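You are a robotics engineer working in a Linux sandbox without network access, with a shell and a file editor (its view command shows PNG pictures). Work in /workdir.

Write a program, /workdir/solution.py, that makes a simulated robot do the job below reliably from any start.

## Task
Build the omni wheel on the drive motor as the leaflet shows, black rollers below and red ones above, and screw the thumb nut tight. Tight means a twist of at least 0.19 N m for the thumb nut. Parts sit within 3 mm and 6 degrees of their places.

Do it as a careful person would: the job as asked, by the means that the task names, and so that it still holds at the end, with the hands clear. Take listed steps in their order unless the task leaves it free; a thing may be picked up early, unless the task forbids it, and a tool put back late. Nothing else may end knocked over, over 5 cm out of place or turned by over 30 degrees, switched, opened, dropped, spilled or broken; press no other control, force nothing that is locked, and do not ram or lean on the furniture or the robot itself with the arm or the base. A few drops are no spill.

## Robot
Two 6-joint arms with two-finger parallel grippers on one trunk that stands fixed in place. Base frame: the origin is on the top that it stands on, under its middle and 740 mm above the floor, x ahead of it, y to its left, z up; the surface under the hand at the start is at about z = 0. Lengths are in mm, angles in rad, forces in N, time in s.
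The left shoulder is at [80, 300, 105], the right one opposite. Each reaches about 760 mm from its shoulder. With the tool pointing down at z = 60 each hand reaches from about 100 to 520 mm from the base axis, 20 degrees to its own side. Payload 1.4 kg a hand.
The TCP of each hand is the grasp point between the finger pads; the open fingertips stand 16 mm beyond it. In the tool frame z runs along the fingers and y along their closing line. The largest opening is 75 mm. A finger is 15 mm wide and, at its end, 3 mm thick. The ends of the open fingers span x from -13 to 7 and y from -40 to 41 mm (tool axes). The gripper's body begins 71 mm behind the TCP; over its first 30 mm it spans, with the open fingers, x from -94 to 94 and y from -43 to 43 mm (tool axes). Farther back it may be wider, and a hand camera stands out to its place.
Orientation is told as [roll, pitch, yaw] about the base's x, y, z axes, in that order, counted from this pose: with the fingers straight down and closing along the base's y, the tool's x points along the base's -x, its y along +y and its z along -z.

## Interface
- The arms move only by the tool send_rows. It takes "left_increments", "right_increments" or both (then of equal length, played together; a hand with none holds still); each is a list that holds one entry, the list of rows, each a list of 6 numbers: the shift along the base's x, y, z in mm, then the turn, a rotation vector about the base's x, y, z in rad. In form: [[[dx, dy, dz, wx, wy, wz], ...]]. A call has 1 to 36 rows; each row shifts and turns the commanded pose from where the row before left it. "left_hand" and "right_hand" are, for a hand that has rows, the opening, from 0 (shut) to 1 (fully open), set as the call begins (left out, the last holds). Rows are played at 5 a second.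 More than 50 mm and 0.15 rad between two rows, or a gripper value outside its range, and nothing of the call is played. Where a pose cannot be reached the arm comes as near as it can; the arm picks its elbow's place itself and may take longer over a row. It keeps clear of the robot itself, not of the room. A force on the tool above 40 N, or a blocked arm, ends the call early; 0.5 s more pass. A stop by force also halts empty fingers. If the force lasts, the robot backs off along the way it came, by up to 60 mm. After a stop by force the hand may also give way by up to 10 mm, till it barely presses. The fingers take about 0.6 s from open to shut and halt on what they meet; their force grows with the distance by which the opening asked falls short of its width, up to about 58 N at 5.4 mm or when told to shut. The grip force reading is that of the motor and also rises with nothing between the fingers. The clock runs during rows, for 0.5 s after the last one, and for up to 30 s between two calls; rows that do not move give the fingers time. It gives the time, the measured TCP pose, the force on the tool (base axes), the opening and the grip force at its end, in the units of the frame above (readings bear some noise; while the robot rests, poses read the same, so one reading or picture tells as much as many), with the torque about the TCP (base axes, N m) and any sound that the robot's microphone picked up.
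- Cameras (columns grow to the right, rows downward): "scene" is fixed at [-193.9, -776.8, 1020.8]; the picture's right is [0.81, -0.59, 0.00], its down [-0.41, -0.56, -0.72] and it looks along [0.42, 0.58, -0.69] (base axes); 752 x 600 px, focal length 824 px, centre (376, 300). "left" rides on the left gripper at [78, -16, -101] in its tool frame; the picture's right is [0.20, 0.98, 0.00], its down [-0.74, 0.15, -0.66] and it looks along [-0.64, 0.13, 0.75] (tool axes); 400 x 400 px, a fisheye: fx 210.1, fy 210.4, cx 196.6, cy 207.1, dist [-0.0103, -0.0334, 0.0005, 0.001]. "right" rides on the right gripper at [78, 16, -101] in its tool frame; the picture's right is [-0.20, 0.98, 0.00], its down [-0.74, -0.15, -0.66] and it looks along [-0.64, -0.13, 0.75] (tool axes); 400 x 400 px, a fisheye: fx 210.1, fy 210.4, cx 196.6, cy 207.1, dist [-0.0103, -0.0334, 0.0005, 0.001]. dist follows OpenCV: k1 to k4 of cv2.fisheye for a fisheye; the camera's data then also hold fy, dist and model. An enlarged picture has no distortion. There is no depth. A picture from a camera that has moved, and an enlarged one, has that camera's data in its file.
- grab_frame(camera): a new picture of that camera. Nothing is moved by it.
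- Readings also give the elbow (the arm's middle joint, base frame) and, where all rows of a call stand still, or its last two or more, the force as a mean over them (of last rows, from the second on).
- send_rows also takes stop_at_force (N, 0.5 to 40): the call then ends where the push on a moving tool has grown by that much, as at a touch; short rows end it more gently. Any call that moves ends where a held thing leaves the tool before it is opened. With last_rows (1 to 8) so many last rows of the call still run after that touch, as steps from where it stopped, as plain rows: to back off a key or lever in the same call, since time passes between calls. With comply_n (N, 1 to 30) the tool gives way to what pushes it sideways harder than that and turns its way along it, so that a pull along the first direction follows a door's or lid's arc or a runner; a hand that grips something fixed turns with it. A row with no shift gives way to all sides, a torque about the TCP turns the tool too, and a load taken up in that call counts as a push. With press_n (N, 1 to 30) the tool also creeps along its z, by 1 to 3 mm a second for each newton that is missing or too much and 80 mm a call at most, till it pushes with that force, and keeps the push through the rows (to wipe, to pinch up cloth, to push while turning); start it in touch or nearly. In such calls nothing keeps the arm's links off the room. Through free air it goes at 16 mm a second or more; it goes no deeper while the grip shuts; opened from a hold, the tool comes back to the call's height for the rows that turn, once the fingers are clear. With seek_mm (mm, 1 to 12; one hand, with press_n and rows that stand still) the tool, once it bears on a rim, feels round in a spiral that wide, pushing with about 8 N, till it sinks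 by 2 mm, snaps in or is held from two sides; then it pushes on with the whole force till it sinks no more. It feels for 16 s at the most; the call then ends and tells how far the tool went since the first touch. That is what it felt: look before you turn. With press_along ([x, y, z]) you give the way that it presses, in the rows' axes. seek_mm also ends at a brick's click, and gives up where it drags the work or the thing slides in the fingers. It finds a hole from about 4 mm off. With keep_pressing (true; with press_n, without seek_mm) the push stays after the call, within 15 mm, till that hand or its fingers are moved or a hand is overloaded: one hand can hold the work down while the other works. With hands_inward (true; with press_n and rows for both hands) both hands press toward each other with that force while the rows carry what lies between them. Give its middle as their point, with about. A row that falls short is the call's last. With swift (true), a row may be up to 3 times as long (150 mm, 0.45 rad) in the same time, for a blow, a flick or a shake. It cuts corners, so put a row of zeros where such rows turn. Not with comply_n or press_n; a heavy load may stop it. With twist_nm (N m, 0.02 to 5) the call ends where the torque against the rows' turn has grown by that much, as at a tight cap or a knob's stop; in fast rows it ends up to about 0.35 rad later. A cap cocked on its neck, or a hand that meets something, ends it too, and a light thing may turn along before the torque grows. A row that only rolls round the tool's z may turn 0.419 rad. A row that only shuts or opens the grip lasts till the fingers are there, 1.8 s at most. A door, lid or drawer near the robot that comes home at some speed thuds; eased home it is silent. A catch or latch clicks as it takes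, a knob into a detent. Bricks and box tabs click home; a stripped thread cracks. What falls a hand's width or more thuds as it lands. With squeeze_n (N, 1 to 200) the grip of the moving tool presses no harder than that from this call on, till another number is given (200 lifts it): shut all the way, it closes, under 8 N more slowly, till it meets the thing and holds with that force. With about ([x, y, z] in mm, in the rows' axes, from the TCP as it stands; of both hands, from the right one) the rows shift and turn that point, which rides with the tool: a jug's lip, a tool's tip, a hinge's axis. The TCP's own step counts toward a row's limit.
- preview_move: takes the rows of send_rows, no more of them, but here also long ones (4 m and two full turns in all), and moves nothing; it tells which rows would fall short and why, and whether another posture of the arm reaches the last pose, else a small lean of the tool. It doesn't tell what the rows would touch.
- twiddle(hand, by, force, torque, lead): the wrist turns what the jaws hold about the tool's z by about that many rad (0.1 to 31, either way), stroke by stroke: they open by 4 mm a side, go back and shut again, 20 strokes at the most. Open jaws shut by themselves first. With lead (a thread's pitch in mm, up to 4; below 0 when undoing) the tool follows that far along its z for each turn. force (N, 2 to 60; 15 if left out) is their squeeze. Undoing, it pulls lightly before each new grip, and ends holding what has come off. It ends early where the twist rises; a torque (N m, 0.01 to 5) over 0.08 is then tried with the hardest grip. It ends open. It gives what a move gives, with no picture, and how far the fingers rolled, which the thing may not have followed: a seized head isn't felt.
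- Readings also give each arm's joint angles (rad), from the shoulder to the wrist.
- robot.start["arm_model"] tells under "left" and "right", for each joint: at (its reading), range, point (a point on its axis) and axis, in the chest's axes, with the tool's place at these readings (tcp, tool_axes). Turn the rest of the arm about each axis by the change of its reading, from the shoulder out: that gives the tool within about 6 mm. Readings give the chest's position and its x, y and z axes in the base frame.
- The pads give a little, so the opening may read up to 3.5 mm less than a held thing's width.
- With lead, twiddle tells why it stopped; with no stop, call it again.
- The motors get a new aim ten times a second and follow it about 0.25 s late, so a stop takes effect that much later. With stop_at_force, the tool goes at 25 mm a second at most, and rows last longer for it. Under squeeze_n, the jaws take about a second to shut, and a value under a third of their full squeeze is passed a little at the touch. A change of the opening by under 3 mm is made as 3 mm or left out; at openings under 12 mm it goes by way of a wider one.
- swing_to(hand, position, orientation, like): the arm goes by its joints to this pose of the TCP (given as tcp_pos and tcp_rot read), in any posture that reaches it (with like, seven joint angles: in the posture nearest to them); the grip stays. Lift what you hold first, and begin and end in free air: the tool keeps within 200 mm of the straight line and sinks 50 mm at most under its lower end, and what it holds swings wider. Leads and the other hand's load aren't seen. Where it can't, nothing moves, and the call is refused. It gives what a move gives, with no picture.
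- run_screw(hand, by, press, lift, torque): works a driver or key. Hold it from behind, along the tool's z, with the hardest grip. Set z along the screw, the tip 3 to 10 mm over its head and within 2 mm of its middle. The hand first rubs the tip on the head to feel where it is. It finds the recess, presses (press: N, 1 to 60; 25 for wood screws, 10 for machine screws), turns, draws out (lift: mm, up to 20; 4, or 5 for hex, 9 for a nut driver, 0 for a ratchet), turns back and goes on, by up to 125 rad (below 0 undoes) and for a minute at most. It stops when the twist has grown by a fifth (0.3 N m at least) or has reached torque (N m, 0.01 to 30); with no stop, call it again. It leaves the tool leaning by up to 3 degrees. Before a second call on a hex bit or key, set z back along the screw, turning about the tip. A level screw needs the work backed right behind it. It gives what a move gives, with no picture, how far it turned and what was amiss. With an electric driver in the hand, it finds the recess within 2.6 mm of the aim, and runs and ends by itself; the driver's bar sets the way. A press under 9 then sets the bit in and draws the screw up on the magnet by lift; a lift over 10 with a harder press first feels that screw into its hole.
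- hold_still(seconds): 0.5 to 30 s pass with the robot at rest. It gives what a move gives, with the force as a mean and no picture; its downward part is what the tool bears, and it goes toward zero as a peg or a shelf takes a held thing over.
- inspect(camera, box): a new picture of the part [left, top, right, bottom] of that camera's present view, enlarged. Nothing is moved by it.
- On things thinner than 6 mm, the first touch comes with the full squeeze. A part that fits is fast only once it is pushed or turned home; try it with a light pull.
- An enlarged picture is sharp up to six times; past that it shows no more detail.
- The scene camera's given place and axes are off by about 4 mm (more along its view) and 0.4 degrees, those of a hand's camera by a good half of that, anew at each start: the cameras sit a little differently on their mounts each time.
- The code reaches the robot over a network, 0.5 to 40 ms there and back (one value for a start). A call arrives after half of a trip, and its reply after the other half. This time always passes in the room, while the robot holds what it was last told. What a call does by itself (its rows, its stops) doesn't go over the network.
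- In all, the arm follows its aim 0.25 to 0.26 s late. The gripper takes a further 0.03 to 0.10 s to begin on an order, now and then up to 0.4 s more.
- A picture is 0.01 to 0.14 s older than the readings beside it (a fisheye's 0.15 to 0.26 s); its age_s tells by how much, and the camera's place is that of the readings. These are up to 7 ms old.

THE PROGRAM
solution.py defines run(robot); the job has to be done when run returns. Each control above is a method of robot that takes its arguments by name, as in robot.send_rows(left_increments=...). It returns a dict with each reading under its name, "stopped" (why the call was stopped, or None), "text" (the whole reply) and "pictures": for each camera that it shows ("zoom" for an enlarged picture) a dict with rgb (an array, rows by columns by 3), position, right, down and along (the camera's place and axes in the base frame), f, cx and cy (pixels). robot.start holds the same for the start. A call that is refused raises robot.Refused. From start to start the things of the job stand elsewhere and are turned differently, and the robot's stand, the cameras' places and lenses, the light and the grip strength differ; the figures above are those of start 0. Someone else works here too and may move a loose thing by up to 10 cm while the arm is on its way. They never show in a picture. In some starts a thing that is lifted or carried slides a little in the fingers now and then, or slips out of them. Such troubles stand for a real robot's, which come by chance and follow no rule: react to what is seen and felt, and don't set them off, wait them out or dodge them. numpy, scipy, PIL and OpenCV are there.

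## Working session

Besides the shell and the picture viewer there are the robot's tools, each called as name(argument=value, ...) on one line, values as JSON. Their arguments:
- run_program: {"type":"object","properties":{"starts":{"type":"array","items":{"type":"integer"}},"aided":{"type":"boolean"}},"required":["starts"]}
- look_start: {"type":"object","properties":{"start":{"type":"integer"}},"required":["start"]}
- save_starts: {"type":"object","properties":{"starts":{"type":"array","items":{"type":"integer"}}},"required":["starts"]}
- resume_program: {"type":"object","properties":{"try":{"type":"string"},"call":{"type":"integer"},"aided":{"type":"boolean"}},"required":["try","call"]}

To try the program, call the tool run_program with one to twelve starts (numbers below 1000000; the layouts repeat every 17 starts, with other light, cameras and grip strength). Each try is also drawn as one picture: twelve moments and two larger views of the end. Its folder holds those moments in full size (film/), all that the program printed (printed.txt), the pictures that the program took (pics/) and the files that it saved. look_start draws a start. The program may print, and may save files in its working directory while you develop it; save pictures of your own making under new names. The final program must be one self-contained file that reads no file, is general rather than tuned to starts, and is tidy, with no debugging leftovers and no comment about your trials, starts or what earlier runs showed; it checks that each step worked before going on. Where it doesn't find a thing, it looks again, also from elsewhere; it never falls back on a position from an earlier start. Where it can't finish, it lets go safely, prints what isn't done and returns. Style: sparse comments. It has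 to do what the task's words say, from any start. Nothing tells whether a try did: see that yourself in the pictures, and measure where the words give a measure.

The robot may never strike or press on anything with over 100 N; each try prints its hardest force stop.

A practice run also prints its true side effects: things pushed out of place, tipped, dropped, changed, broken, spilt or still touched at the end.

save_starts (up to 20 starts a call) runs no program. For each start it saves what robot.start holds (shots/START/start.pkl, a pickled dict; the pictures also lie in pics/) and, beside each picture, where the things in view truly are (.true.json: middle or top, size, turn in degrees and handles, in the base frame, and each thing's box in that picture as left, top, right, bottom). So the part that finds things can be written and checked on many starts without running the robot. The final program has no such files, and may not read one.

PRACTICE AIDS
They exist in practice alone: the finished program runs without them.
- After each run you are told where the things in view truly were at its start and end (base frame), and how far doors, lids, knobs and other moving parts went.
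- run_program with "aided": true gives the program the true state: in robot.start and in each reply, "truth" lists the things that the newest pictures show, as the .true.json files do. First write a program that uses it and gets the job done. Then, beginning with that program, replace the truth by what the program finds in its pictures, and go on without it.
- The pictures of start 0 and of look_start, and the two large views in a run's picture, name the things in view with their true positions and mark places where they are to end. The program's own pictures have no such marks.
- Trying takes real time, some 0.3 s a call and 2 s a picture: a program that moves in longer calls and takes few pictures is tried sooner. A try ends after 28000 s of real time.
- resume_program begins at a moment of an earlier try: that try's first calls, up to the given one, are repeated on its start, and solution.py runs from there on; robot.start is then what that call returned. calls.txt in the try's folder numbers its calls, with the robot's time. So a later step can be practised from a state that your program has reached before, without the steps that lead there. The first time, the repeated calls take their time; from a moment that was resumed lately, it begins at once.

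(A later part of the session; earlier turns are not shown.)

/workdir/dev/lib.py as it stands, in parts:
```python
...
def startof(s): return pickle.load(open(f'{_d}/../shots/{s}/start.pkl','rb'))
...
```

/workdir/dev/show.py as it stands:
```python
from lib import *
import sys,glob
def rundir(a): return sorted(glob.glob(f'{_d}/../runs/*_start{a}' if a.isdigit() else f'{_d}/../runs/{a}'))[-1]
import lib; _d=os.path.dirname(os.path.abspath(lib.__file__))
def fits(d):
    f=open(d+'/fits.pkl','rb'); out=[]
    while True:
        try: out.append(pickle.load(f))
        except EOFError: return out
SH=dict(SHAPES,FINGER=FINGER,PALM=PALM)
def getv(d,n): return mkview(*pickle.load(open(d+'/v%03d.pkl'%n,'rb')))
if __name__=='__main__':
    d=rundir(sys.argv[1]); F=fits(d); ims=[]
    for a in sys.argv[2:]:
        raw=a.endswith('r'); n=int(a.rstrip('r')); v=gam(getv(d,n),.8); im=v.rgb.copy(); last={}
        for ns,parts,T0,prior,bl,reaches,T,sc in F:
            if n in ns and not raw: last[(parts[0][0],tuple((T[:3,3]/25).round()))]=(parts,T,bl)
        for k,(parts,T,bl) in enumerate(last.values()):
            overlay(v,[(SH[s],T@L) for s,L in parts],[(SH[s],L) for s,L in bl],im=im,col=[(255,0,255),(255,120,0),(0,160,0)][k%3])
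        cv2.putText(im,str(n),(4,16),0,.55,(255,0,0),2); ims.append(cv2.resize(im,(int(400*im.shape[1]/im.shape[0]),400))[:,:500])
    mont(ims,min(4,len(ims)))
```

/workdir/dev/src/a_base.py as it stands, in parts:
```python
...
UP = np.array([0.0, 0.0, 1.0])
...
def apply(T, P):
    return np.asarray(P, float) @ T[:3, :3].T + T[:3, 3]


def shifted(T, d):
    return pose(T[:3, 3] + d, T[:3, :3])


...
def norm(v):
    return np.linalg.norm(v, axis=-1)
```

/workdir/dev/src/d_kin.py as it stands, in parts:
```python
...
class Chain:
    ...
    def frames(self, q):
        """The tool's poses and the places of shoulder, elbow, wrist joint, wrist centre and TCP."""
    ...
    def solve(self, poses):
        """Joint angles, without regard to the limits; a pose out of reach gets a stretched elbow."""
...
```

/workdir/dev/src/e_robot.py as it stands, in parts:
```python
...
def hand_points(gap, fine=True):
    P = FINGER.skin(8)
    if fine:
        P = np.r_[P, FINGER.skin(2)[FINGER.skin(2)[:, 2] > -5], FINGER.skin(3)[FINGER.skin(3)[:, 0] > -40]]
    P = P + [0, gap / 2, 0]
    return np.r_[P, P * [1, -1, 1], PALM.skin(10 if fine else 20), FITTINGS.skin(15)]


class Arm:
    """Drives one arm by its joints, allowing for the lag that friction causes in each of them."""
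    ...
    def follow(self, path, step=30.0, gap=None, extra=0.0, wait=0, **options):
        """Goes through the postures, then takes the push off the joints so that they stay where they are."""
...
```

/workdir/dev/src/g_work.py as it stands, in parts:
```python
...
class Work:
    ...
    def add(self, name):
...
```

```bash
cd /workdir/runs; sed -n '/PLAN nut/,$p' 015_start0/log.txt | grep -v '^  fit' | cut -c1-175 > /tmp/n.txt; head -48 /tmp/n.txt; echo ...; grep -e TRUTH /tmp/n.txt | sed 's/.*drive//; s/[][(),]//g' | awk '{printf "%s,%s,%s/%s,%s; ",$2,$3,$5,$10,$11}'; echo; sed -n '/PLAN nut/,$p' 015_start0/log.txt | grep -v '^  fit' | sed -n '/STOP/,$p' | cut -c1-700 | head -40
```

```text
PLAN nut 0.81 left pitch 25.00 [-4.5  0.  21.5] [  0.   0. 127.]
spot nut 0.83 114 [  3.6 -11.1   0.7  -0.6   0.9  -0.8]
pick 20 [ -0.5  -9.3 -23.1  -3.6  -2.   -0.9]
pick 0 [ -0.5   0.7 -13.4  -0.1  -0.7   0.1]
pick 0 [-1.5  0.5  0.3  0.2  0.1 -0.2]
pick 0 [ 0.6 -0.7  1.5 -0.1 -0.4 -0.2]
gap 34.60 17.10
held [-0.8 -0.1 -1.8 -0.1 -1.   0.3] 34.60
spot motor 0.59 374 [ -3.7 -15.8   3.9  -3.    1.5   0.6]
line 8 above 17.63 miss [  2.  -10.3] turn [-2.6  0.2  0. ]
line 8 above 4.49 miss [ 2.  -0.3] turn [-0.2  0.1 -0. ]
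line 8 above 4.85 miss [ 0.4 -0. ] turn [-0.1  0.6 -0. ]
nut left [-0.3  0.2 -4.4 -0.2 -0.  -1. ] read 160.00 [-3.0, 3.8, -4.4]
TRUTH ('drive', [306.0, -49.0, 72.0], -79.0, 0) ('thumb', [306.0, -49.0, 144.0], -99.0, 0)
nut left [-0.2  0.2 -4.5 -0.2 -0.3 -1.2] read 159.70 [-2.4, 5.8, -2.6]
TRUTH ('drive', [306.0, -49.0, 72.0], -79.0, 0) ('thumb', [306.0, -49.0, 144.0], -99.0, 0)
sweep 120.00
stroke 0 lag [ 0.8 -7.1  1.2 -7.4 -4.2 15.3] gap 34.60 [0.05, 0.15, 0.04] [-2.1, 1.2, -2.5]
nutlook [  0.1  -0.1 140.1   0.2   0.8   0. ] 0.24 axis [303.7 -57.7 145.3] tilt [0.  2.5]
TRUTH ('drive', [306.0, -49.0, 72.0], -79.0, 0) ('thumb', [306.0, -49.0, 144.0], 142.0, 0)
nutlook [ -0.2  -0.  136.   -0.2  -0.3   0. ] 0.79 axis [304.6 -57.8 143.1] tilt [0.7 2.8]
  err [ 2.  -0.7 -7.6 -0.3  0.8  0.5]
nutlook [ -0.3   0.1 135.9   0.   -0.2  -0. ] 0.79 axis [304.6 -57.4 143.2] tilt [0.8 2.8]
stroke 1 lag [  1.9  -0.8 -12.6   1.1  -4.8  16.8] gap 35.00 [0.24, 0.22, 0.11] [2.0, -2.6, 1.9]
nutlook [  0.3  -0.6 134.8  -0.1  -0.5  -0. ] 0.68 axis [303.3 -57.5 144.8] tilt [-0.1  2.4]
TRUTH ('drive', [306.0, -49.0, 72.0], -79.0, 0) ('thumb', [306.0, -49.0, 143.0], 21.0, 0)
nutlook [ -0.2  -0.  135.4   0.2  -0.5   0. ] 0.80 axis [304.6 -57.7 143.3] tilt [0.9 2.7]
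  err [ 1.8 -0.8 -2.  -0.2  0.8  0.6]
nutlook [ -0.1   0.  135.4   0.4  -0.5  -0. ] 0.78 axis [304.5 -57.4 143.3] tilt [0.9 2.7]
stroke 2 lag [ -0.5  -3.1 -10.    2.   -2.7  14.7] gap 35.00 [0.18, 0.11, 0.09] [1.9, -2.8, 1.8]
nutlook [ -0.   -0.5 134.6  -0.3  -0.4  -0. ] 0.68 axis [303.8 -57.1 144.9] tilt [-0.1  2.4]
TRUTH ('drive', [306.0, -49.0, 72.0], -79.0, 0) ('thumb', [306.0, -49.0, 143.0], -99.0, 0)
nutlook [ -0.3  -0.4 135.1  -0.1  -0.2   0. ] 0.81 axis [304.5 -57.5 143.4] tilt [0.8 2.8]
  err [ 0.7  0.4 -3.8 -0.3  1.   0.1]
nutlook [ -0.3  -0.4 135.2   0.4  -0.2   0. ] 0.80 axis [304.4 -57.6 143.3] tilt [1.1 2.8]
stroke 3 lag [ 3.6 -1.8  6.1 -7.5  4.8  7.3] gap 34.80 [0.06, 0.11, 0.01] [-2.3, 1.1, 0.3]
TRUTH ('drive', [306.0, -49.0, 72.0], -79.0, 0) ('thumb', [306.0, -49.0, 142.0], 139.0, 0)
nutlook [ -0.1   0.8 133.9   0.9  -0.6   0. ] 0.79 axis [304.9 -57.4 143.3] tilt [0.8 2.8]
  err [ 1.4 -0.3 -3.1 -0.1 -0.3  0.5]
nutlook [ -0.2   0.9 133.9   1.   -0.5  -0. ] 0.77 axis [304.8 -57.2 143.3] tilt [0.8 2.8]
stroke 4 lag [ 1.5 -5.8 -8.3 -1.5 -5.9 18.8] gap 34.80 [0.05, 0.05, 0.12] [-3.2, 2.5, -0.5]
TRUTH ('drive', [306.0, -49.0, 72.0], -79.0, 0) ('thumb', [306.0, -49.0, 142.0], 20.0, 0)
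nutlook [ -0.1   0.2 133.6   0.3  -0.7  -0. ] 0.78 axis [304.4 -57.8 143.6] tilt [0.9 2.7]
  err [ 0.3 -0.8 -2.8 -0.1  0.1  0.3]
nutlook [ -0.1   0.2 133.6   0.4  -0.6  -0. ] 0.77 axis [304.2 -57.5 143.5] tilt [0.8 2.8]
stroke 5 lag [ 0.2 -6.6 -2.5 -3.2  0.3 10.5] gap 34.80 [0.07, 0.02, 0.04] [-1.8, 1.4, -1.1]
TRUTH ('drive', [306.0, -49.0, 72.0], -79.0, 0) ('thumb', [306.0, -49.0, 141.0], -100.0, 0)
nutlook [ -0.2   0.1 133.1   0.3  -0.4   0. ] 0.78 axis [304.6 -57.3 143.5] tilt [0.9 2.7]
...
306.0,-49.0,-79.0/144.0,-99.0; 306.0,-49.0,-79.0/144.0,-99.0; 306.0,-49.0,-79.0/144.0,142.0; 306.0,-49.0,-79.0/143.0,21.0; 306.0,-49.0,-79.0/143.0,-99.0; 306.0,-49.0,-79.0/142.0,139.0; 306.0,-49.0,-79.0/142.0,20.0; 306.0,-49.0,-79.0/141.0,-100.0; 306.0,-49.0,-79.0/141.0,139.0; 306.0,-49.0,-79.0/140.0,18.0; 306.0,-49.0,-79.0/140.0,-101.0; 306.0,-49.0,-79.0/139.0,139.0; 306.0,-49.0,-79.0/139.0,19.0; 306.0,-49.0,-79.0/138.0,-101.0; 306.0,-49.0,-79.0/138.0,139.0; 306.0,-49.0,-79.0/137.0,20.0; 306.0,-49.0,-79.0/137.0,-101.0; 306.0,-49.0,-79.0/136.0,140.0; 306.0,-49.0,-79.0/136.0,20.0; 306.0,-49.0,-79.0/135.0,-94.0; 306.0,-49.0,-79.0/135.0,-94.0; 306.0,-49.0,-79.0/135.0,-94.0; 
STOP 0.30 stopped in row 20 (left hand): the held thing left the tool; the commanded pose is now the measured one turned -103.57 time: 404.6
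left_tcp_pos: [307.1, -26.6, 155.1]
left_tcp_rot: [0.012, -0.421, -1.754]
left_wrist_force: [0.1, -0.2, -0.6]
left_ft_torque: [0.0, 0.01, 0.02]
left_finger_gap: 0.0
left_grasp_force: 1.1
left_joint angles: [0.874, 0.393, 0.0, 1.232, 1.229, 1.258, -0.831]
left_elbow: [138.0, 207.2, 349.1]
right_tcp_pos: [191.2, -489.8, 329.9]
right_tcp_rot: [-0.005, -0.686, -0.957]
right_wrist_force: [-0.2, 0.2, -0.5]
right_ft_torque: [0.01, 0.01, 0.0]
right_finger_gap: 74.9
right_grasp_force: 0.0
right_joint angles: [-0.963, -0.298, 0.0, 1.278, 1.477, 1.573, -0.005]
right_elbow: [27.1, -253.1, 357.1]
left joints allow a turn about the tool's z of: [1.222, -2.967]
chest position: [0.2, -0.0, 105.1]
chest axes: [[1.0, 0.0, 0.0], [0.0, 1.0, 0.0], [0.0, 0.0, 1.0]]
stopped in row 20 (left hand): the held thing left the tool; the commanded pose is now the measured one
  after [0.03, 0.0, -0.01] [-2.1, 2.0, -1.4] [-0.8  0.2  5.1  0.3  0.4  1.3]
stroke 18 lag [  0.4 -84.3  94.8 -57.6 137.9 282.5] gap 0.00 [0.03, 0.0, -0.01] [-2.1, 2.0, -1.4]
nutlook [  0.7  -0.4 126.8   0.2  -0.9   0. ] 0.69 axis [303.2 -58.3 144.6] tilt [-0.   2.2]
TRUTH ('drive', [306.0, -49.0, 72.0], -79.0, 0) ('thumb', [306.0, -49.0, 135.0], -94.0, 0)
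nutlook [ -0.1  -0.4 127.6   0.1  -0.2   0. ] 0.71 axis [304.4 -57.2 142.9] tilt [0.9 2.5]
  err [ 1.2  2.7 -2.5 -0.4  1.5  1.7]
nutlook [ -0.1  -0.6 127.6  -0.2  -0.4   0. ] 0.73 axis [303.7 -57.1 143.5] tilt [0.7 2.5]
STOP 0.30 stopped in row 3 (left hand): the torque grew by the amount asked; the commanded pose is now the measured one turned -1.69 time: 414.6
left_tcp_pos: [297.6, -57.5, 149.4]
left_tcp_rot: [0.016, -0.461, 0.047]
left_wrist_force: [-1.0, 0.3, -0.2]
left_ft_torque: [-0.46, -0.06, -0.08]
left_finger_gap: 35.3
left_grasp_force: 57.7
left_joint angles: [1.059, 0.534, 0.0, 1.045, 1.358, 1.986, 1.066]
left_elbow: [135.9, 165.1, 332.2]
right_tcp_pos: [191.0, -489.9, 330.0]
right_tcp_rot: [-0.006, -0.686, -0.958]
right_wrist_force: [0.6, 0.3, -0.6]
```

```bash
cd /workdir/runs; grep -v '^  fit' 015_start11/log.txt | cut -c1-150 | head -12; cat > /tmp/a.py <<'E'
import pickle,re
o=pickle.load(open('/workdir/runs/015_start3/pv.pkl','rb'))
seen=set()
for r,l,ro,T,t in o:
    k=re.sub(r'[-\d.]+','#',t)
    if k not in seen: seen.add(k); print(r,l,ro,t[:400].replace('\n',' '))
print([(r,l,ro) for r,l,ro,T,t in o if t!=o[-1][4]])
E
python3 /tmp/a.py
```

```text
calib True [0.1 2.  0.9]
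calib True [-0.5  1.4 -2.8]
PLAN white 0.00 left pitch 15.00 [-4.2  0.  18.7] [ 0.  0. 80.]
spot white 0.71 668 [-1.3 -4.1  0.  -6.1 -9.   4. ]
pick 20 [ -6.5  -3.4 -38.9  -5.8  -8.3   3.9]
pick 0 [ -4.3  -2.9 -54.7  -4.8  -6.2   3.5]
pick 0 [ -7.6  -1.2 -48.6  -4.4  -7.4   2.7]
pick 0 [ -8.1   0.8 -52.2  -3.7  -7.2   2.2]
pick 0 [ -7.1   3.4 -54.5  -2.6  -7.6   1.9]
SETBACK the hand does not get to the white
PLAN white 0.00 left pitch 15.00 [-4.2  0.  18.7] [ 0.  0. 80.]
spot white 0.74 636 [-1.9 -4.1 -0.  -5.8 -8.8  4.1]
90 -20 0 right hand would fall short: row 2 (row 2: the arm would meet the robot's body; short by 59.0 mm and 0.0 rad; no clear posture reaches the last pose from here; it does with the tool turned by [-0.489, 0.0, 0.175] rad about the base axes)
90 -20 50 right hand would fall short: row 1, 2 (row 1: the arm would meet the robot's body; short by 11.0 mm and 0.035 rad; another posture of the arm reaches the last pose)
90 -20 100 right hand would fall short: row 1, 2 (row 1: joint 4 at its end (1 is at the shoulder); short by 33.0 mm and 0.227 rad; no clear posture reaches the last pose from here; it does with the tool turned by [0.087, 0.524, -0.035] rad about the base axes)
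90 0 0 right hand would fall short: row 1, 2 (row 1: the arm would meet the robot's body; short by 7.0 mm and 0.0 rad; no clear posture reaches the last pose from here; it does with the tool turned by [-0.367, 0.367, 0.0] rad about the base axes)
90 0 100 right hand would fall short: row 1, 2 (row 1: the arm would meet the robot's body; short by 23.0 mm and 0.157 rad; no clear posture reaches the last pose from here)
120 -20 0 every row is in reach
120 -20 100 right hand would fall short: row 1 (row 1: joint 4 at its end (1 is at the shoulder); short by 17.0 mm and 0.14 rad; another posture of the arm reaches the last pose)
150 15 100 right hand would fall short: row 2 (row 2: the arm would meet the robot's body; short by 34.0 mm and 0.0 rad; another posture of the arm reaches the last pose)
[(90, -20, 0), (90, -20, 50), (90, -20, 100), (90, 0, 0), (90, 0, 50), (90, 0, 100), (90, 15, 0), (90, 15, 50), (90, 15, 100), (90, 30, 0), (90, 30, 50), (90, 30, 100), (120, -20, 100), (120, 0, 0), (120, 0, 100), (120, 15, 0), (120, 15, 50), (120, 15, 100), (120, 30, 0), (120, 30, 50), (120, 30, 100), (150, -20, 100), (150, 0, 0), (150, 15, 0), (150, 15, 100), (150, 30, 0), (150, 30, 100), (180, 15, 0), (180, 30, 0), (240, -20, 100)]
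```

```bash
cd /workdir/runs; sed -n '/PLAN nut/,$p' 015_start0/log.txt | grep -v '^  fit' | sed -n '/stroke 15/,$p' | grep -e STOP -e stroke -e TRUTH -e after -e nutlook -e err -e SETB -e left_ft -e left_wrist| cut -c1-200; sed -n '322,342p' 015_start0/calls.txt | tr '\n' ';'; ls 015_start0/film
```

```text
stroke 15 lag [ 7.3 -1.6 -8.   0.2 17.  23.7] gap 34.80 [0.15, 0.13, 0.06] [-0.4, 0.3, 0.4]
TRUTH ('drive', [306.0, -49.0, 72.0], -79.0, 0) ('thumb', [306.0, -49.0, 136.0], 140.0, 0)
nutlook [ -0.    0.4 128.    1.2   0.2  -0. ] 0.71 axis [304.2 -57.1 143.6] tilt [0.8 2.9]
  err [ 3.7  1.1 -6.7  0.1  0.   0.6]
nutlook [ -0.    0.3 128.    0.8   0.    0. ] 0.71 axis [303.3 -56.8 143.6] tilt [0.8 2.8]
stroke 16 lag [  7.7  -1.1 -15.6   8.   28.3  25.2] gap 34.60 [0.11, 0.01, 0.12] [-3.6, 1.7, 0.2]
TRUTH ('drive', [306.0, -49.0, 72.0], -79.0, 0) ('thumb', [306.0, -49.0, 136.0], 20.0, 0)
nutlook [  0.   -0.4 127.9   0.4   0.2   0. ] 0.68 axis [304.3 -57.2 143.6] tilt [0.8 2.9]
  err [ 5.8  0.8 -6.1 -0.  -0.1  0.6]
nutlook [  0.1  -0.6 127.9   0.1  -0.2  -0. ] 0.70 axis [303.7 -57.  143.8] tilt [0.8 2.9]
stroke 17 lag [  8.2   0.7 -13.1   4.1  25.9  44.2] gap 35.30 [0.04, -0.02, 0.28] [1.9, -2.6, 1.3]
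TRUTH ('drive', [306.0, -49.0, 72.0], -79.0, 0) ('thumb', [306.0, -49.0, 135.0], -94.0, 0)
nutlook [  0.1  -0.4 127.4   0.2   0.1   0. ] 0.70 axis [304.1 -57.4 143.5] tilt [0.8 2.9]
  err [ 5.3  1.3 -7.   0.  -0.   0.2]
nutlook [  0.1  -0.7 127.6  -0.   -0.    0. ] 0.72 axis [303.7 -57.2 143.7] tilt [0.7 2.9]
STOP 0.30 stopped in row 20 (left hand): the held thing left the tool; the commanded pose is now the measured one turned -103.57 time: 404.6
left_wrist_force: [0.1, -0.2, -0.6]
left_ft_torque: [0.0, 0.01, 0.02]
  after [0.03, 0.0, -0.01] [-2.1, 2.0, -1.4] [-0.8  0.2  5.1  0.3  0.4  1.3]
stroke 18 lag [  0.4 -84.3  94.8 -57.6 137.9 282.5] gap 0.00 [0.03, 0.0, -0.01] [-2.1, 2.0, -1.4]
nutlook [  0.7  -0.4 126.8   0.2  -0.9   0. ] 0.69 axis [303.2 -58.3 144.6] tilt [-0.   2.2]
TRUTH ('drive', [306.0, -49.0, 72.0], -79.0, 0) ('thumb', [306.0, -49.0, 135.0], -94.0, 0)
nutlook [ -0.1  -0.4 127.6   0.1  -0.2   0. ] 0.71 axis [304.4 -57.2 142.9] tilt [0.9 2.5]
  err [ 1.2  2.7 -2.5 -0.4  1.5  1.7]
nutlook [ -0.1  -0.6 127.6  -0.2  -0.4   0. ] 0.73 axis [303.7 -57.1 143.5] tilt [0.7 2.5]
STOP 0.30 stopped in row 3 (left hand): the torque grew by the amount asked; the commanded pose is now the measured one turned -1.69 time: 414.6
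left_wrist_force: [-1.0, 0.3, -0.2]
left_ft_torque: [-0.46, -0.06, -0.08]
  after [-0.03, -0.02, 0.05] [0.7, -0.4, 1.1] [ 0.2 -1.   6.4 -1.2 -0.9 -0.5]
stroke 19 lag [ 183.6   57.5  -92.6   75.1  854.9 2151.3] gap 35.30 [-0.03, -0.02, 0.05] [0.7, -0.4, 1.1]
nutlook [ -0.2  -0.7 127.6  -0.2  -0.2   0. ] 0.72 axis [303.6 -57.2 143.2] tilt [0.6 2.7]
TRUTH ('drive', [306.0, -49.0, 72.0], -79.0, 0) ('thumb', [306.0, -49.0, 135.0], -94.0, 0)
nutlook [ -0.2  -0.9 127.6  -0.2  -0.2  -0. ] 0.71 axis [305.2 -56.3 143.9] tilt [0.7 2.7]
  err [ 0.7  1.1  3.1 -0.1  0.1  0.1]
nutlook [ -0.2  -0.9 127.6  -0.3  -0.2  -0. ] 0.71 axis [305.3 -56.4 143.7] tilt [0.7 2.7]
stroke 20 lag [-4.5  4.  -9.8 18.5 33.9 63.8] gap 34.60 [0.01, -0.31, 0.7] [-1.6, 1.5, -0.3]
SETBACK the motor has been moved
322 413.2 s inspect;323 414.6 s send_rows;324 415.7 s send_rows;325 417.0 s send_rows;326 417.0 s inspect;327 417.1 s inspect;328 417.2 s grab_frame;329 418.7 s send_rows;330 418.7 s inspect;331 418.7 s inspect;332 420.3 s send_rows;333 420.3 s inspect;334 420.4 s inspect;335 428.2 s send_rows;336 433.3 s send_rows;337 434.6 s send_rows;338 434.6 s inspect;339 434.6 s inspect;340 434.7 s grab_frame;341 437.4 s send_rows;342 439.7 s send_rows;00_0s.png
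01_27s.png
02_44s.png
03_73s.png
04_98s.png
05_118s.png
06_148s.png
07_183s.png
08_240s.png
09_298s.png
10_358s.png
11_440s.png
```

```bash
cd /workdir/dev
cat > /tmp/a.py <<'E'
import sys; sys.path.insert(0,'/workdir/dev')
from show import *
class R: start=startof(3)
a=Arm(R,'right'); o=pickle.load(open('/workdir/runs/015_start3/pv.pkl','rb')); rows=[]
for r,l,ro,T,t in o:
    if 'joint 4' in t: continue
    out=[]
    for U in (T,shifted(T,80*UP)):
        P=apply(U,hand_points(75,False)); j=a.chain.frames(a.chain.solve(U))[1]
        col=cKDTree(np.linspace(a.chain.foot,a.chain.foot+[0,0,110],12)).query(P)[0].min()
        up=cKDTree(np.linspace(j[0],j[1],20)).query(P)[0].min()
        out+=[col,up]
    rows.append((min(out[0],out[2]),min(out[1],out[3]),r,l,ro,'BODY '+t.split('short by')[1][:9] if 'body' in t else 'ok'))
for x in sorted(rows)[:34]: print('%.0f %.0f'%x[:2],*x[2:],end=' | ')
print()
D=[]
for d in glob.glob('/workdir/runs/015_start*'):
    if not os.path.exists(d+'/follow.pkl'): continue
    f=open(d+'/follow.pkl','rb')
    while True:
        try: side,q0,qa,qb,q,args,k=pickle.load(f)
        except EOFError: break
        if k.get('extra') or 'twist_nm' in k: continue
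        T,j=a.chain.frames(qb); D.append((d[-2:]+side[0],norm(j[3,:2]-a.chain.foot[:2]),qb-qa,q-qb,args))
for key in sorted(set(x[0] for x in D)):
    print(key)
    for j in range(6):
        s=''
        for lo,hi in((.03,9),(-9,-.03),(-.0005,.0005)):
            e=np.array([x[3][j] for x in D if x[0]==key and lo<x[2][j]<hi and abs(x[3][j])<.04])*1e3
            s+='  n%3d %5.1f +-%4.1f'%(len(e),np.median(e),e.std()) if len(e) else ' '*20
        print('  J',j,s)
E
python3 /tmp/a.py 2>/dev/null
```

```text
5 6 90 15 0 BODY  31.0 mm  | 6 8 120 30 0 BODY  41.0 mm  | 7 6 120 15 0 BODY  11.0 mm  | 7 7 90 0 0 BODY  7.0 mm a | 8 7 90 30 100 BODY  47.0 mm  | 12 7 90 30 0 BODY  65.0 mm  | 14 6 150 30 0 BODY  21.0 mm  | 18 10 90 15 100 BODY  31.0 mm  | 19 5 90 30 50 BODY  26.0 mm  | 25 8 120 0 0 BODY  59.0 mm  | 26 27 120 30 50 BODY  4.0 mm a | 26 21 90 15 50 BODY  15.0 mm  | 30 24 90 0 100 BODY  23.0 mm  | 31 11 150 15 0 BODY  72.0 mm  | 37 32 90 0 50 BODY  11.0 mm  | 38 23 120 30 100 BODY  21.0 mm  | 39 34 120 15 50 BODY  54.0 mm  | 41 35 150 30 50 ok | 41 14 90 -20 0 BODY  59.0 mm  | 44 28 180 30 0 BODY  4.0 mm a | 46 36 120 15 100 BODY  6.0 mm a | 55 36 150 0 0 BODY  26.0 mm  | 57 38 90 -20 50 BODY  11.0 mm  | 59 45 120 0 100 BODY  66.0 mm  | 60 49 120 0 50 ok | 61 45 150 30 100 BODY  79.0 mm  | 61 41 180 15 0 BODY  34.0 mm  | 62 51 150 15 50 ok | 65 53 180 30 50 ok | 66 39 120 -20 0 ok | 74 56 210 30 0 ok | 76 64 150 15 100 BODY  34.0 mm  | 83 71 150 0 50 ok | 83 68 180 30 100 ok | 
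11l
  J 0   n  1  -8.1 +- 0.0                      n  2   2.6 +- 2.7
  J 1                       n  2  -0.5 +- 7.9                    
  J 2   n  1  -5.0 +- 0.0  n  1 -17.8 +- 0.0                    
  J 3                       n  1  -2.1 +- 0.0                    
  J 4   n  1  -5.5 +- 0.0  n  1  -1.2 +- 0.0  n  2 -15.9 +-10.7
  J 5                       n  2  10.9 +-16.7  n  2  -0.1 +- 1.0
11r
  J 0                       n  1   3.8 +- 0.0                    
  J 1                       n  1  -5.5 +- 0.0                    
  J 2                                                             
  J 3   n  1  -3.5 +- 0.0                                        
  J 4                                                             
  J 5                                                             
12l
  J 0   n  4  -1.1 +- 1.8  n  4   3.5 +- 5.9  n 29  -0.9 +- 1.8
  J 1   n  8   6.0 +- 4.1  n  8   4.3 +- 8.9  n  5   0.6 +- 1.6
  J 2   n 17  -5.9 +- 6.4  n 16  -5.9 +- 6.3  n 13  -0.2 +- 1.6
  J 3   n 14   4.7 +- 5.0  n 18   4.4 +- 4.3  n  1   0.9 +- 0.0
  J 4   n  5  -1.7 +- 3.2  n  3   3.4 +- 3.3  n 16  -0.4 +- 4.8
  J 5   n  7  -2.0 +- 3.1  n  5  -1.2 +- 3.1  n 17  -1.0 +- 4.8
12r
  J 0   n  5  -1.5 +- 2.9  n  7  -2.4 +- 5.5  n 46  -0.2 +- 1.5
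  J 1   n 15   0.2 +- 4.8  n 11   0.1 +- 8.0  n 13  -0.5 +- 1.6
  J 2   n 27  -0.5 +- 5.0  n 23   2.0 +- 6.3  n 18   0.7 +- 2.0
  J 3   n 19  -2.4 +- 3.3  n 27   1.5 +- 4.1  n  2  -0.8 +- 0.1
  J 4   n  3   0.3 +- 4.2  n  9  -0.9 +- 1.9  n 30  -0.2 +- 2.3
  J 5   n  3  -6.6 +- 2.0  n 15  -2.7 +- 4.8  n 31  -0.7 +- 4.6
t0l
  J 0   n  2  -0.1 +- 0.4  n  2  -0.9 +- 2.1  n 39   0.1 +- 1.6
  J 1   n 23  -0.2 +- 3.9  n  7   5.9 +- 7.5  n  5   0.0 +- 0.5
  J 2   n 18  -0.8 +- 5.5  n 32  -5.3 +-13.0  n 27  -1.5 +- 6.2
  J 3   n 32   6.8 +- 9.2  n 20  -2.3 +- 4.8  n  1  -1.0 +- 0.0
  J 4   n 17   0.1 +- 3.2  n  6   1.7 +- 0.9  n 12  -1.0 +- 2.8
  J 5   n 20  -1.9 +- 3.9  n  3   1.9 +- 3.0  n 21  -0.2 +- 4.3
t0r
  J 0                       n  1  -2.3 +- 0.0                    
  J 1                       n  1 -13.5 +- 0.0                    
  J 2                                                             
  J 3   n  1  -7.8 +- 0.0                                        
  J 4                                                             
  J 5                                                             
t9l
  J 0   n  5   1.4 +- 4.1  n  3   7.6 +-14.3  n 38  -0.3 +- 2.0
  J 1   n  9   0.9 +- 9.6  n  6  -2.6 +- 9.1  n  9  -0.3 +- 1.0
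  J 2   n 22   1.5 +- 6.5  n 20   7.2 +- 6.6  n 18   0.5 +- 2.8
  J 3   n 20  -5.8 +- 3.7  n 22  -0.8 +- 7.3  n  1  -0.4 +- 0.0
  J 4   n  7   1.3 +- 7.2  n  2  -1.7 +- 3.3  n 20  -0.1 +- 5.2
  J 5   n 11   0.2 +- 5.5  n  3   2.8 +- 2.0  n 22  -0.6 +- 5.2
t9r
  J 0   n  4  -3.0 +- 2.2  n  6   5.5 +- 2.9  n 48  -0.5 +- 1.4
  J 1   n 12   0.7 +- 5.7  n 11  -4.4 +- 9.5  n 14   0.3 +- 0.9
  J 2   n 25   3.1 +- 5.1  n 22   6.5 +- 7.3  n 24   0.0 +- 2.0
  J 3   n 22  -2.6 +- 6.6  n 26  -6.4 +- 3.9  n  1   4.3 +- 0.0
  J 4   n  5   0.3 +- 4.5  n  5  -2.3 +- 1.5  n 26  -0.2 +- 1.1
  J 5   n  6   2.5 +- 5.3  n  3  -5.1 +- 2.9  n 27  -0.4 +- 3.6
```

```bash
cd /workdir/runs; for s in 12 9; do grep -e 'roller left' -e LIES -e 'plate left' -e SETB 015_start$s/log.txt | cut -c1-88 | sed 's/roller left/R/; s/read.*//' | paste -sd'|' | sed 's/LIES[^|]*|/&\n/g' ; grep -c '^line' 015_start$s/log.txt;  grep -c '^pick' 015_start$s/log.txt; done; grep -e '^pick' -e ^held 015_start9/log.txt | cut -c1-60| head -32
```

```text
plate left 33.73 [ 0.8 -0.  33.7 -0.4  1.3 -0. ] |plate left -0.04 [ 0.3  0.2 -0.  -0.4  0.9 -0.3] |LIES white [ 0.1  0.4  0.4 -0.6 -0.2  0.1] 0.65|
R 0.00 [ 0.4 -0.4  2.  -1.3 -0.4  0.1] |LIES black [ 0.6 -0.2 -0.6 -0.  -0.4  0.1] 0.87|
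R 0.00 [ 0.2 -0.2  0.  -1.  -0.4  0. ] |LIES black [-0.4  0.  -0.6 -0.   0.  -0.1] 0.84|
R 0.00 [-0.  -0.2  1.4  1.2  0.   0.3] |LIES black [-0.3 -0.3 -0.2  0.  -0.   0.4] 0.85|
R 0.00 [ 0.4  0.3 -0.1 -0.3  0.   0.3] |LIES black [ 0.3  0.2 -0.4  0.  -0.1  0. ] 0.84|
plate left 21.22 [-0.   0.8 21.2 -1.5  0.1  0.1] |plate left -0.11 [ 0.1  0.1 -0.1 -1.5 -0.1 -0. ] |LIES blue [-0.1 -0.4 -0.4  0.9 -0.6  0.1] 0.83|
R 0.00 [-1.   1.2  6.1 -0.6  0.5  0.2] |R 0.00 [-0.4  0.2  0.5 -0.6  0.5  0.1] |LIES red [-0.3  0.3  0.4 -0.   0.2  0.4] 0.86|
R 0.00 [0.2 0.1 1.1 0.3 0.6 0. ] |LIES red [-0.2  0.2  0.4 -0.  -0.2  0.1] 0.83|
R 0.00 [0.2 0.1 0.7 0.2 0.  0.2] |LIES red [ 0.1  0.4  0.5 -0.   0.  -0. ] 0.85|
R 0.00 [-0.3 -0.2  0.4 -0.5 -0.1  0.2] |LIES red [-0.2  0.2  0.3 -0.  -0.1  0.4] 0.83|
plate left 0.62 [-0.2  0.3  0.6 -1.  -0.2 -0.1] |LIES yellow [-0.1 -0.8 -0.6 -0.5 -0.   0.1] 0.81
53
36
plate left 32.66 [ 1.   0.3 32.7 -1.1  1.4  0.1] |plate left 0.55 [-0.2 -0.   0.6 -1.1  1.   0. ] |LIES white [-0.1 -0.  -0.2  0.1  0.2 -0. ] 0.68|
R 0.00 [ 0.3 -0.1  0.1 -3.  -0.2  0.1] |LIES black [-0.1  0.4 -0.1  0.  -0.1 -0.2] 0.83|
R 0.00 [-0.4  0.4  0.5  4.4  0.   0.3] |LIES black [-0.4  0.3  0.2  0.  -0.2  0.1] 0.88|
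R 0.00 [ 0.7  0.2 -0.1 -4.7 -0.   0.5] |LIES black [ 0.7  0.2 -0.1 -0.   0.1  0.4] 0.84|
R 0.00 [ 0.   0.   1.3  0.3  0.3 -0.1] |LIES black [-0.  -0.   0.2 -0.  -0.2 -0.2] 0.86|
plate left 20.87 [ 0.1 -0.  20.9 -0.7  1.  -0. ] |plate left 0.09 [-0.1 -0.5  0.1 -0.9  0.8 -0.3] |LIES blue [-0.2 -0.2 -0.1 -0.8  0.3 -0.2] 0.83|
R 0.00 [-0.5  0.1  0.5 -2.8 -0.3  0.4] |LIES red [-0.6  0.3  0.5  0.   0.2  0.6] 0.86|
R 0.00 [ 0.1 -0.5  0.5 -1.8 -0.3 -0. ] |LIES red [-0.2 -0.1  0.4 -0.  -0.4 -0. ] 0.79|
R 0.00 [-2.9  0.4 12.4  2.7  4.1  0.5] |R 0.00 [0.6 0.  1.2 3.1 1.  0.3] |LIES red [ 0.3  0.3  0.5  0.  -0.2  0. ] 0.84|
R 0.00 [ 0.  -0.2  0.6 -3.2 -0.3  0.3] |LIES red [-0.   0.2  0.6 -0.  -0.1  0.5] 0.84|
plate left 5.49 [ 0.3  0.8  5.5  1.4 -1.5  0.3] |plate left -0.51 [ 0.3  0.4 -0.5 -0.2  0.1  0.2] |LIES yellow [ 0.3  0.3 -0.6  0.   0.3  0. ] 0.81
53
46
pick 20 [  0.4   0.3 -35.6   6.7  -4.    2.8]
pick 0 [  0.3   0.9 -19.2  -0.2  -0.7  -0.2]
pick 0 [ 0.2  0.9  0.6 -0.2 -0.3  0.4]
held [-0.4  0.  -0.3  0.2 -0.  -0.2] 34.60
pick 20 [  1.1  -3.7 -29.6  -0.2  -0.3   3.1]
pick 0 [-1.  -3.6 -7.3 -1.1 -0.6 -0.6]
pick 0 [-0.4 -2.8  4.3 -0.6 -0.3  0.1]
pick 0 [ 1.  -0.   3.1  0.2 -0.7 -0. ]
pick 0 [-2.   1.9  2.2  0.5  0.   0. ]
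held [ 0.6 -0.7 -3.  -0.8 -0.1 -0.1] 25.70
pick 20 [  4.2   5.5 -32.5   1.4   1.2  -0.4]
pick 0 [ -1.5  -2.7 -21.2  -0.2   0.3   0.2]
pick 0 [-1.8 -3.2 -0.6  0.   0.4 -0.4]
pick 0 [-0.  -0.7 -0.4  0.8  0.  -0.7]
held [-0.2 -0.8  0.1 -0.5 -0.4  1. ] 25.70
pick 20 [  1.4   6.8 -32.7   2.    2.   -0.5]
pick 0 [ -2.9  -3.8 -18.3  -0.2   0.   -0. ]
pick 0 [-1.4 -0.5  3.6 -0.  -0.4 -0.5]
pick 0 [-2.1 -0.4 -0.8 -0.3  0.9 -0.3]
pick 0 [-0.8 -0.1 -0.9 -0.1  0.5 -0.4]
held [ 0.3 -0.8  0.7  0.5 -0.1  0.8] 25.70
pick 20 [  6.    4.1 -33.7   1.    0.9  -0.8]
pick 0 [ -4.6  -1.  -20.4   0.    0.3   0.5]
pick 0 [-2.1 -1.8  2.8  0.   0.  -0.6]
pick 0 [-1.  -0.6  0.8  0.5 -0.  -0.6]
held [-0.1 -0.7 -0.9 -0.3 -0.4  0.3] 25.70
pick 20 [  3.6   3.6 -31.6   1.4   0.1   3.5]
pick 0 [  0.5  -0.8 -19.5   0.1   0.1  -0.4]
pick 0 [ 0.9 -0.2  1.1  0.2 -0.  -0.2]
held [ 0.1  0.  -1.3 -0.2  0.1 -0.1] 35.60
pick 20 [ -1.5  10.6 -32.6   2.8   2.1  -1.2]
pick 0 [ -2.6  -1.4 -19.2   0.2   0.2   0.3]
```

```bash
cd /workdir; ls dev dev/src dev/exp; wc -l dev/src/*
```

```text
dev:
build.py
c1.py
d1.py
exp
f1.py
geo.py
kin.py
lib.py
m1.py
m2.py
m3.py
m4.py
m5.py
mont.py
old_kin.py
p1.py
p2.py
show.py
src
t1.py
t2.py
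t3.py
t4.py
t5.py
t6.py
t7.py

dev/exp:
common.py
dbg.py
e1.py
e10.py
e2.py
e3.py
e4.py
e5.py
e6.py
e7.py
e8.py
e9.py

dev/src:
a_base.py
b_shapes.py
c_fit.py
d_kin.py
e_robot.py
f_plan.py
g_work.py
   83 dev/src/a_base.py
  198 dev/src/b_shapes.py
  270 dev/src/c_fit.py
   62 dev/src/d_kin.py
  167 dev/src/e_robot.py
  139 dev/src/f_plan.py
  313 dev/src/g_work.py
 1232 total
```

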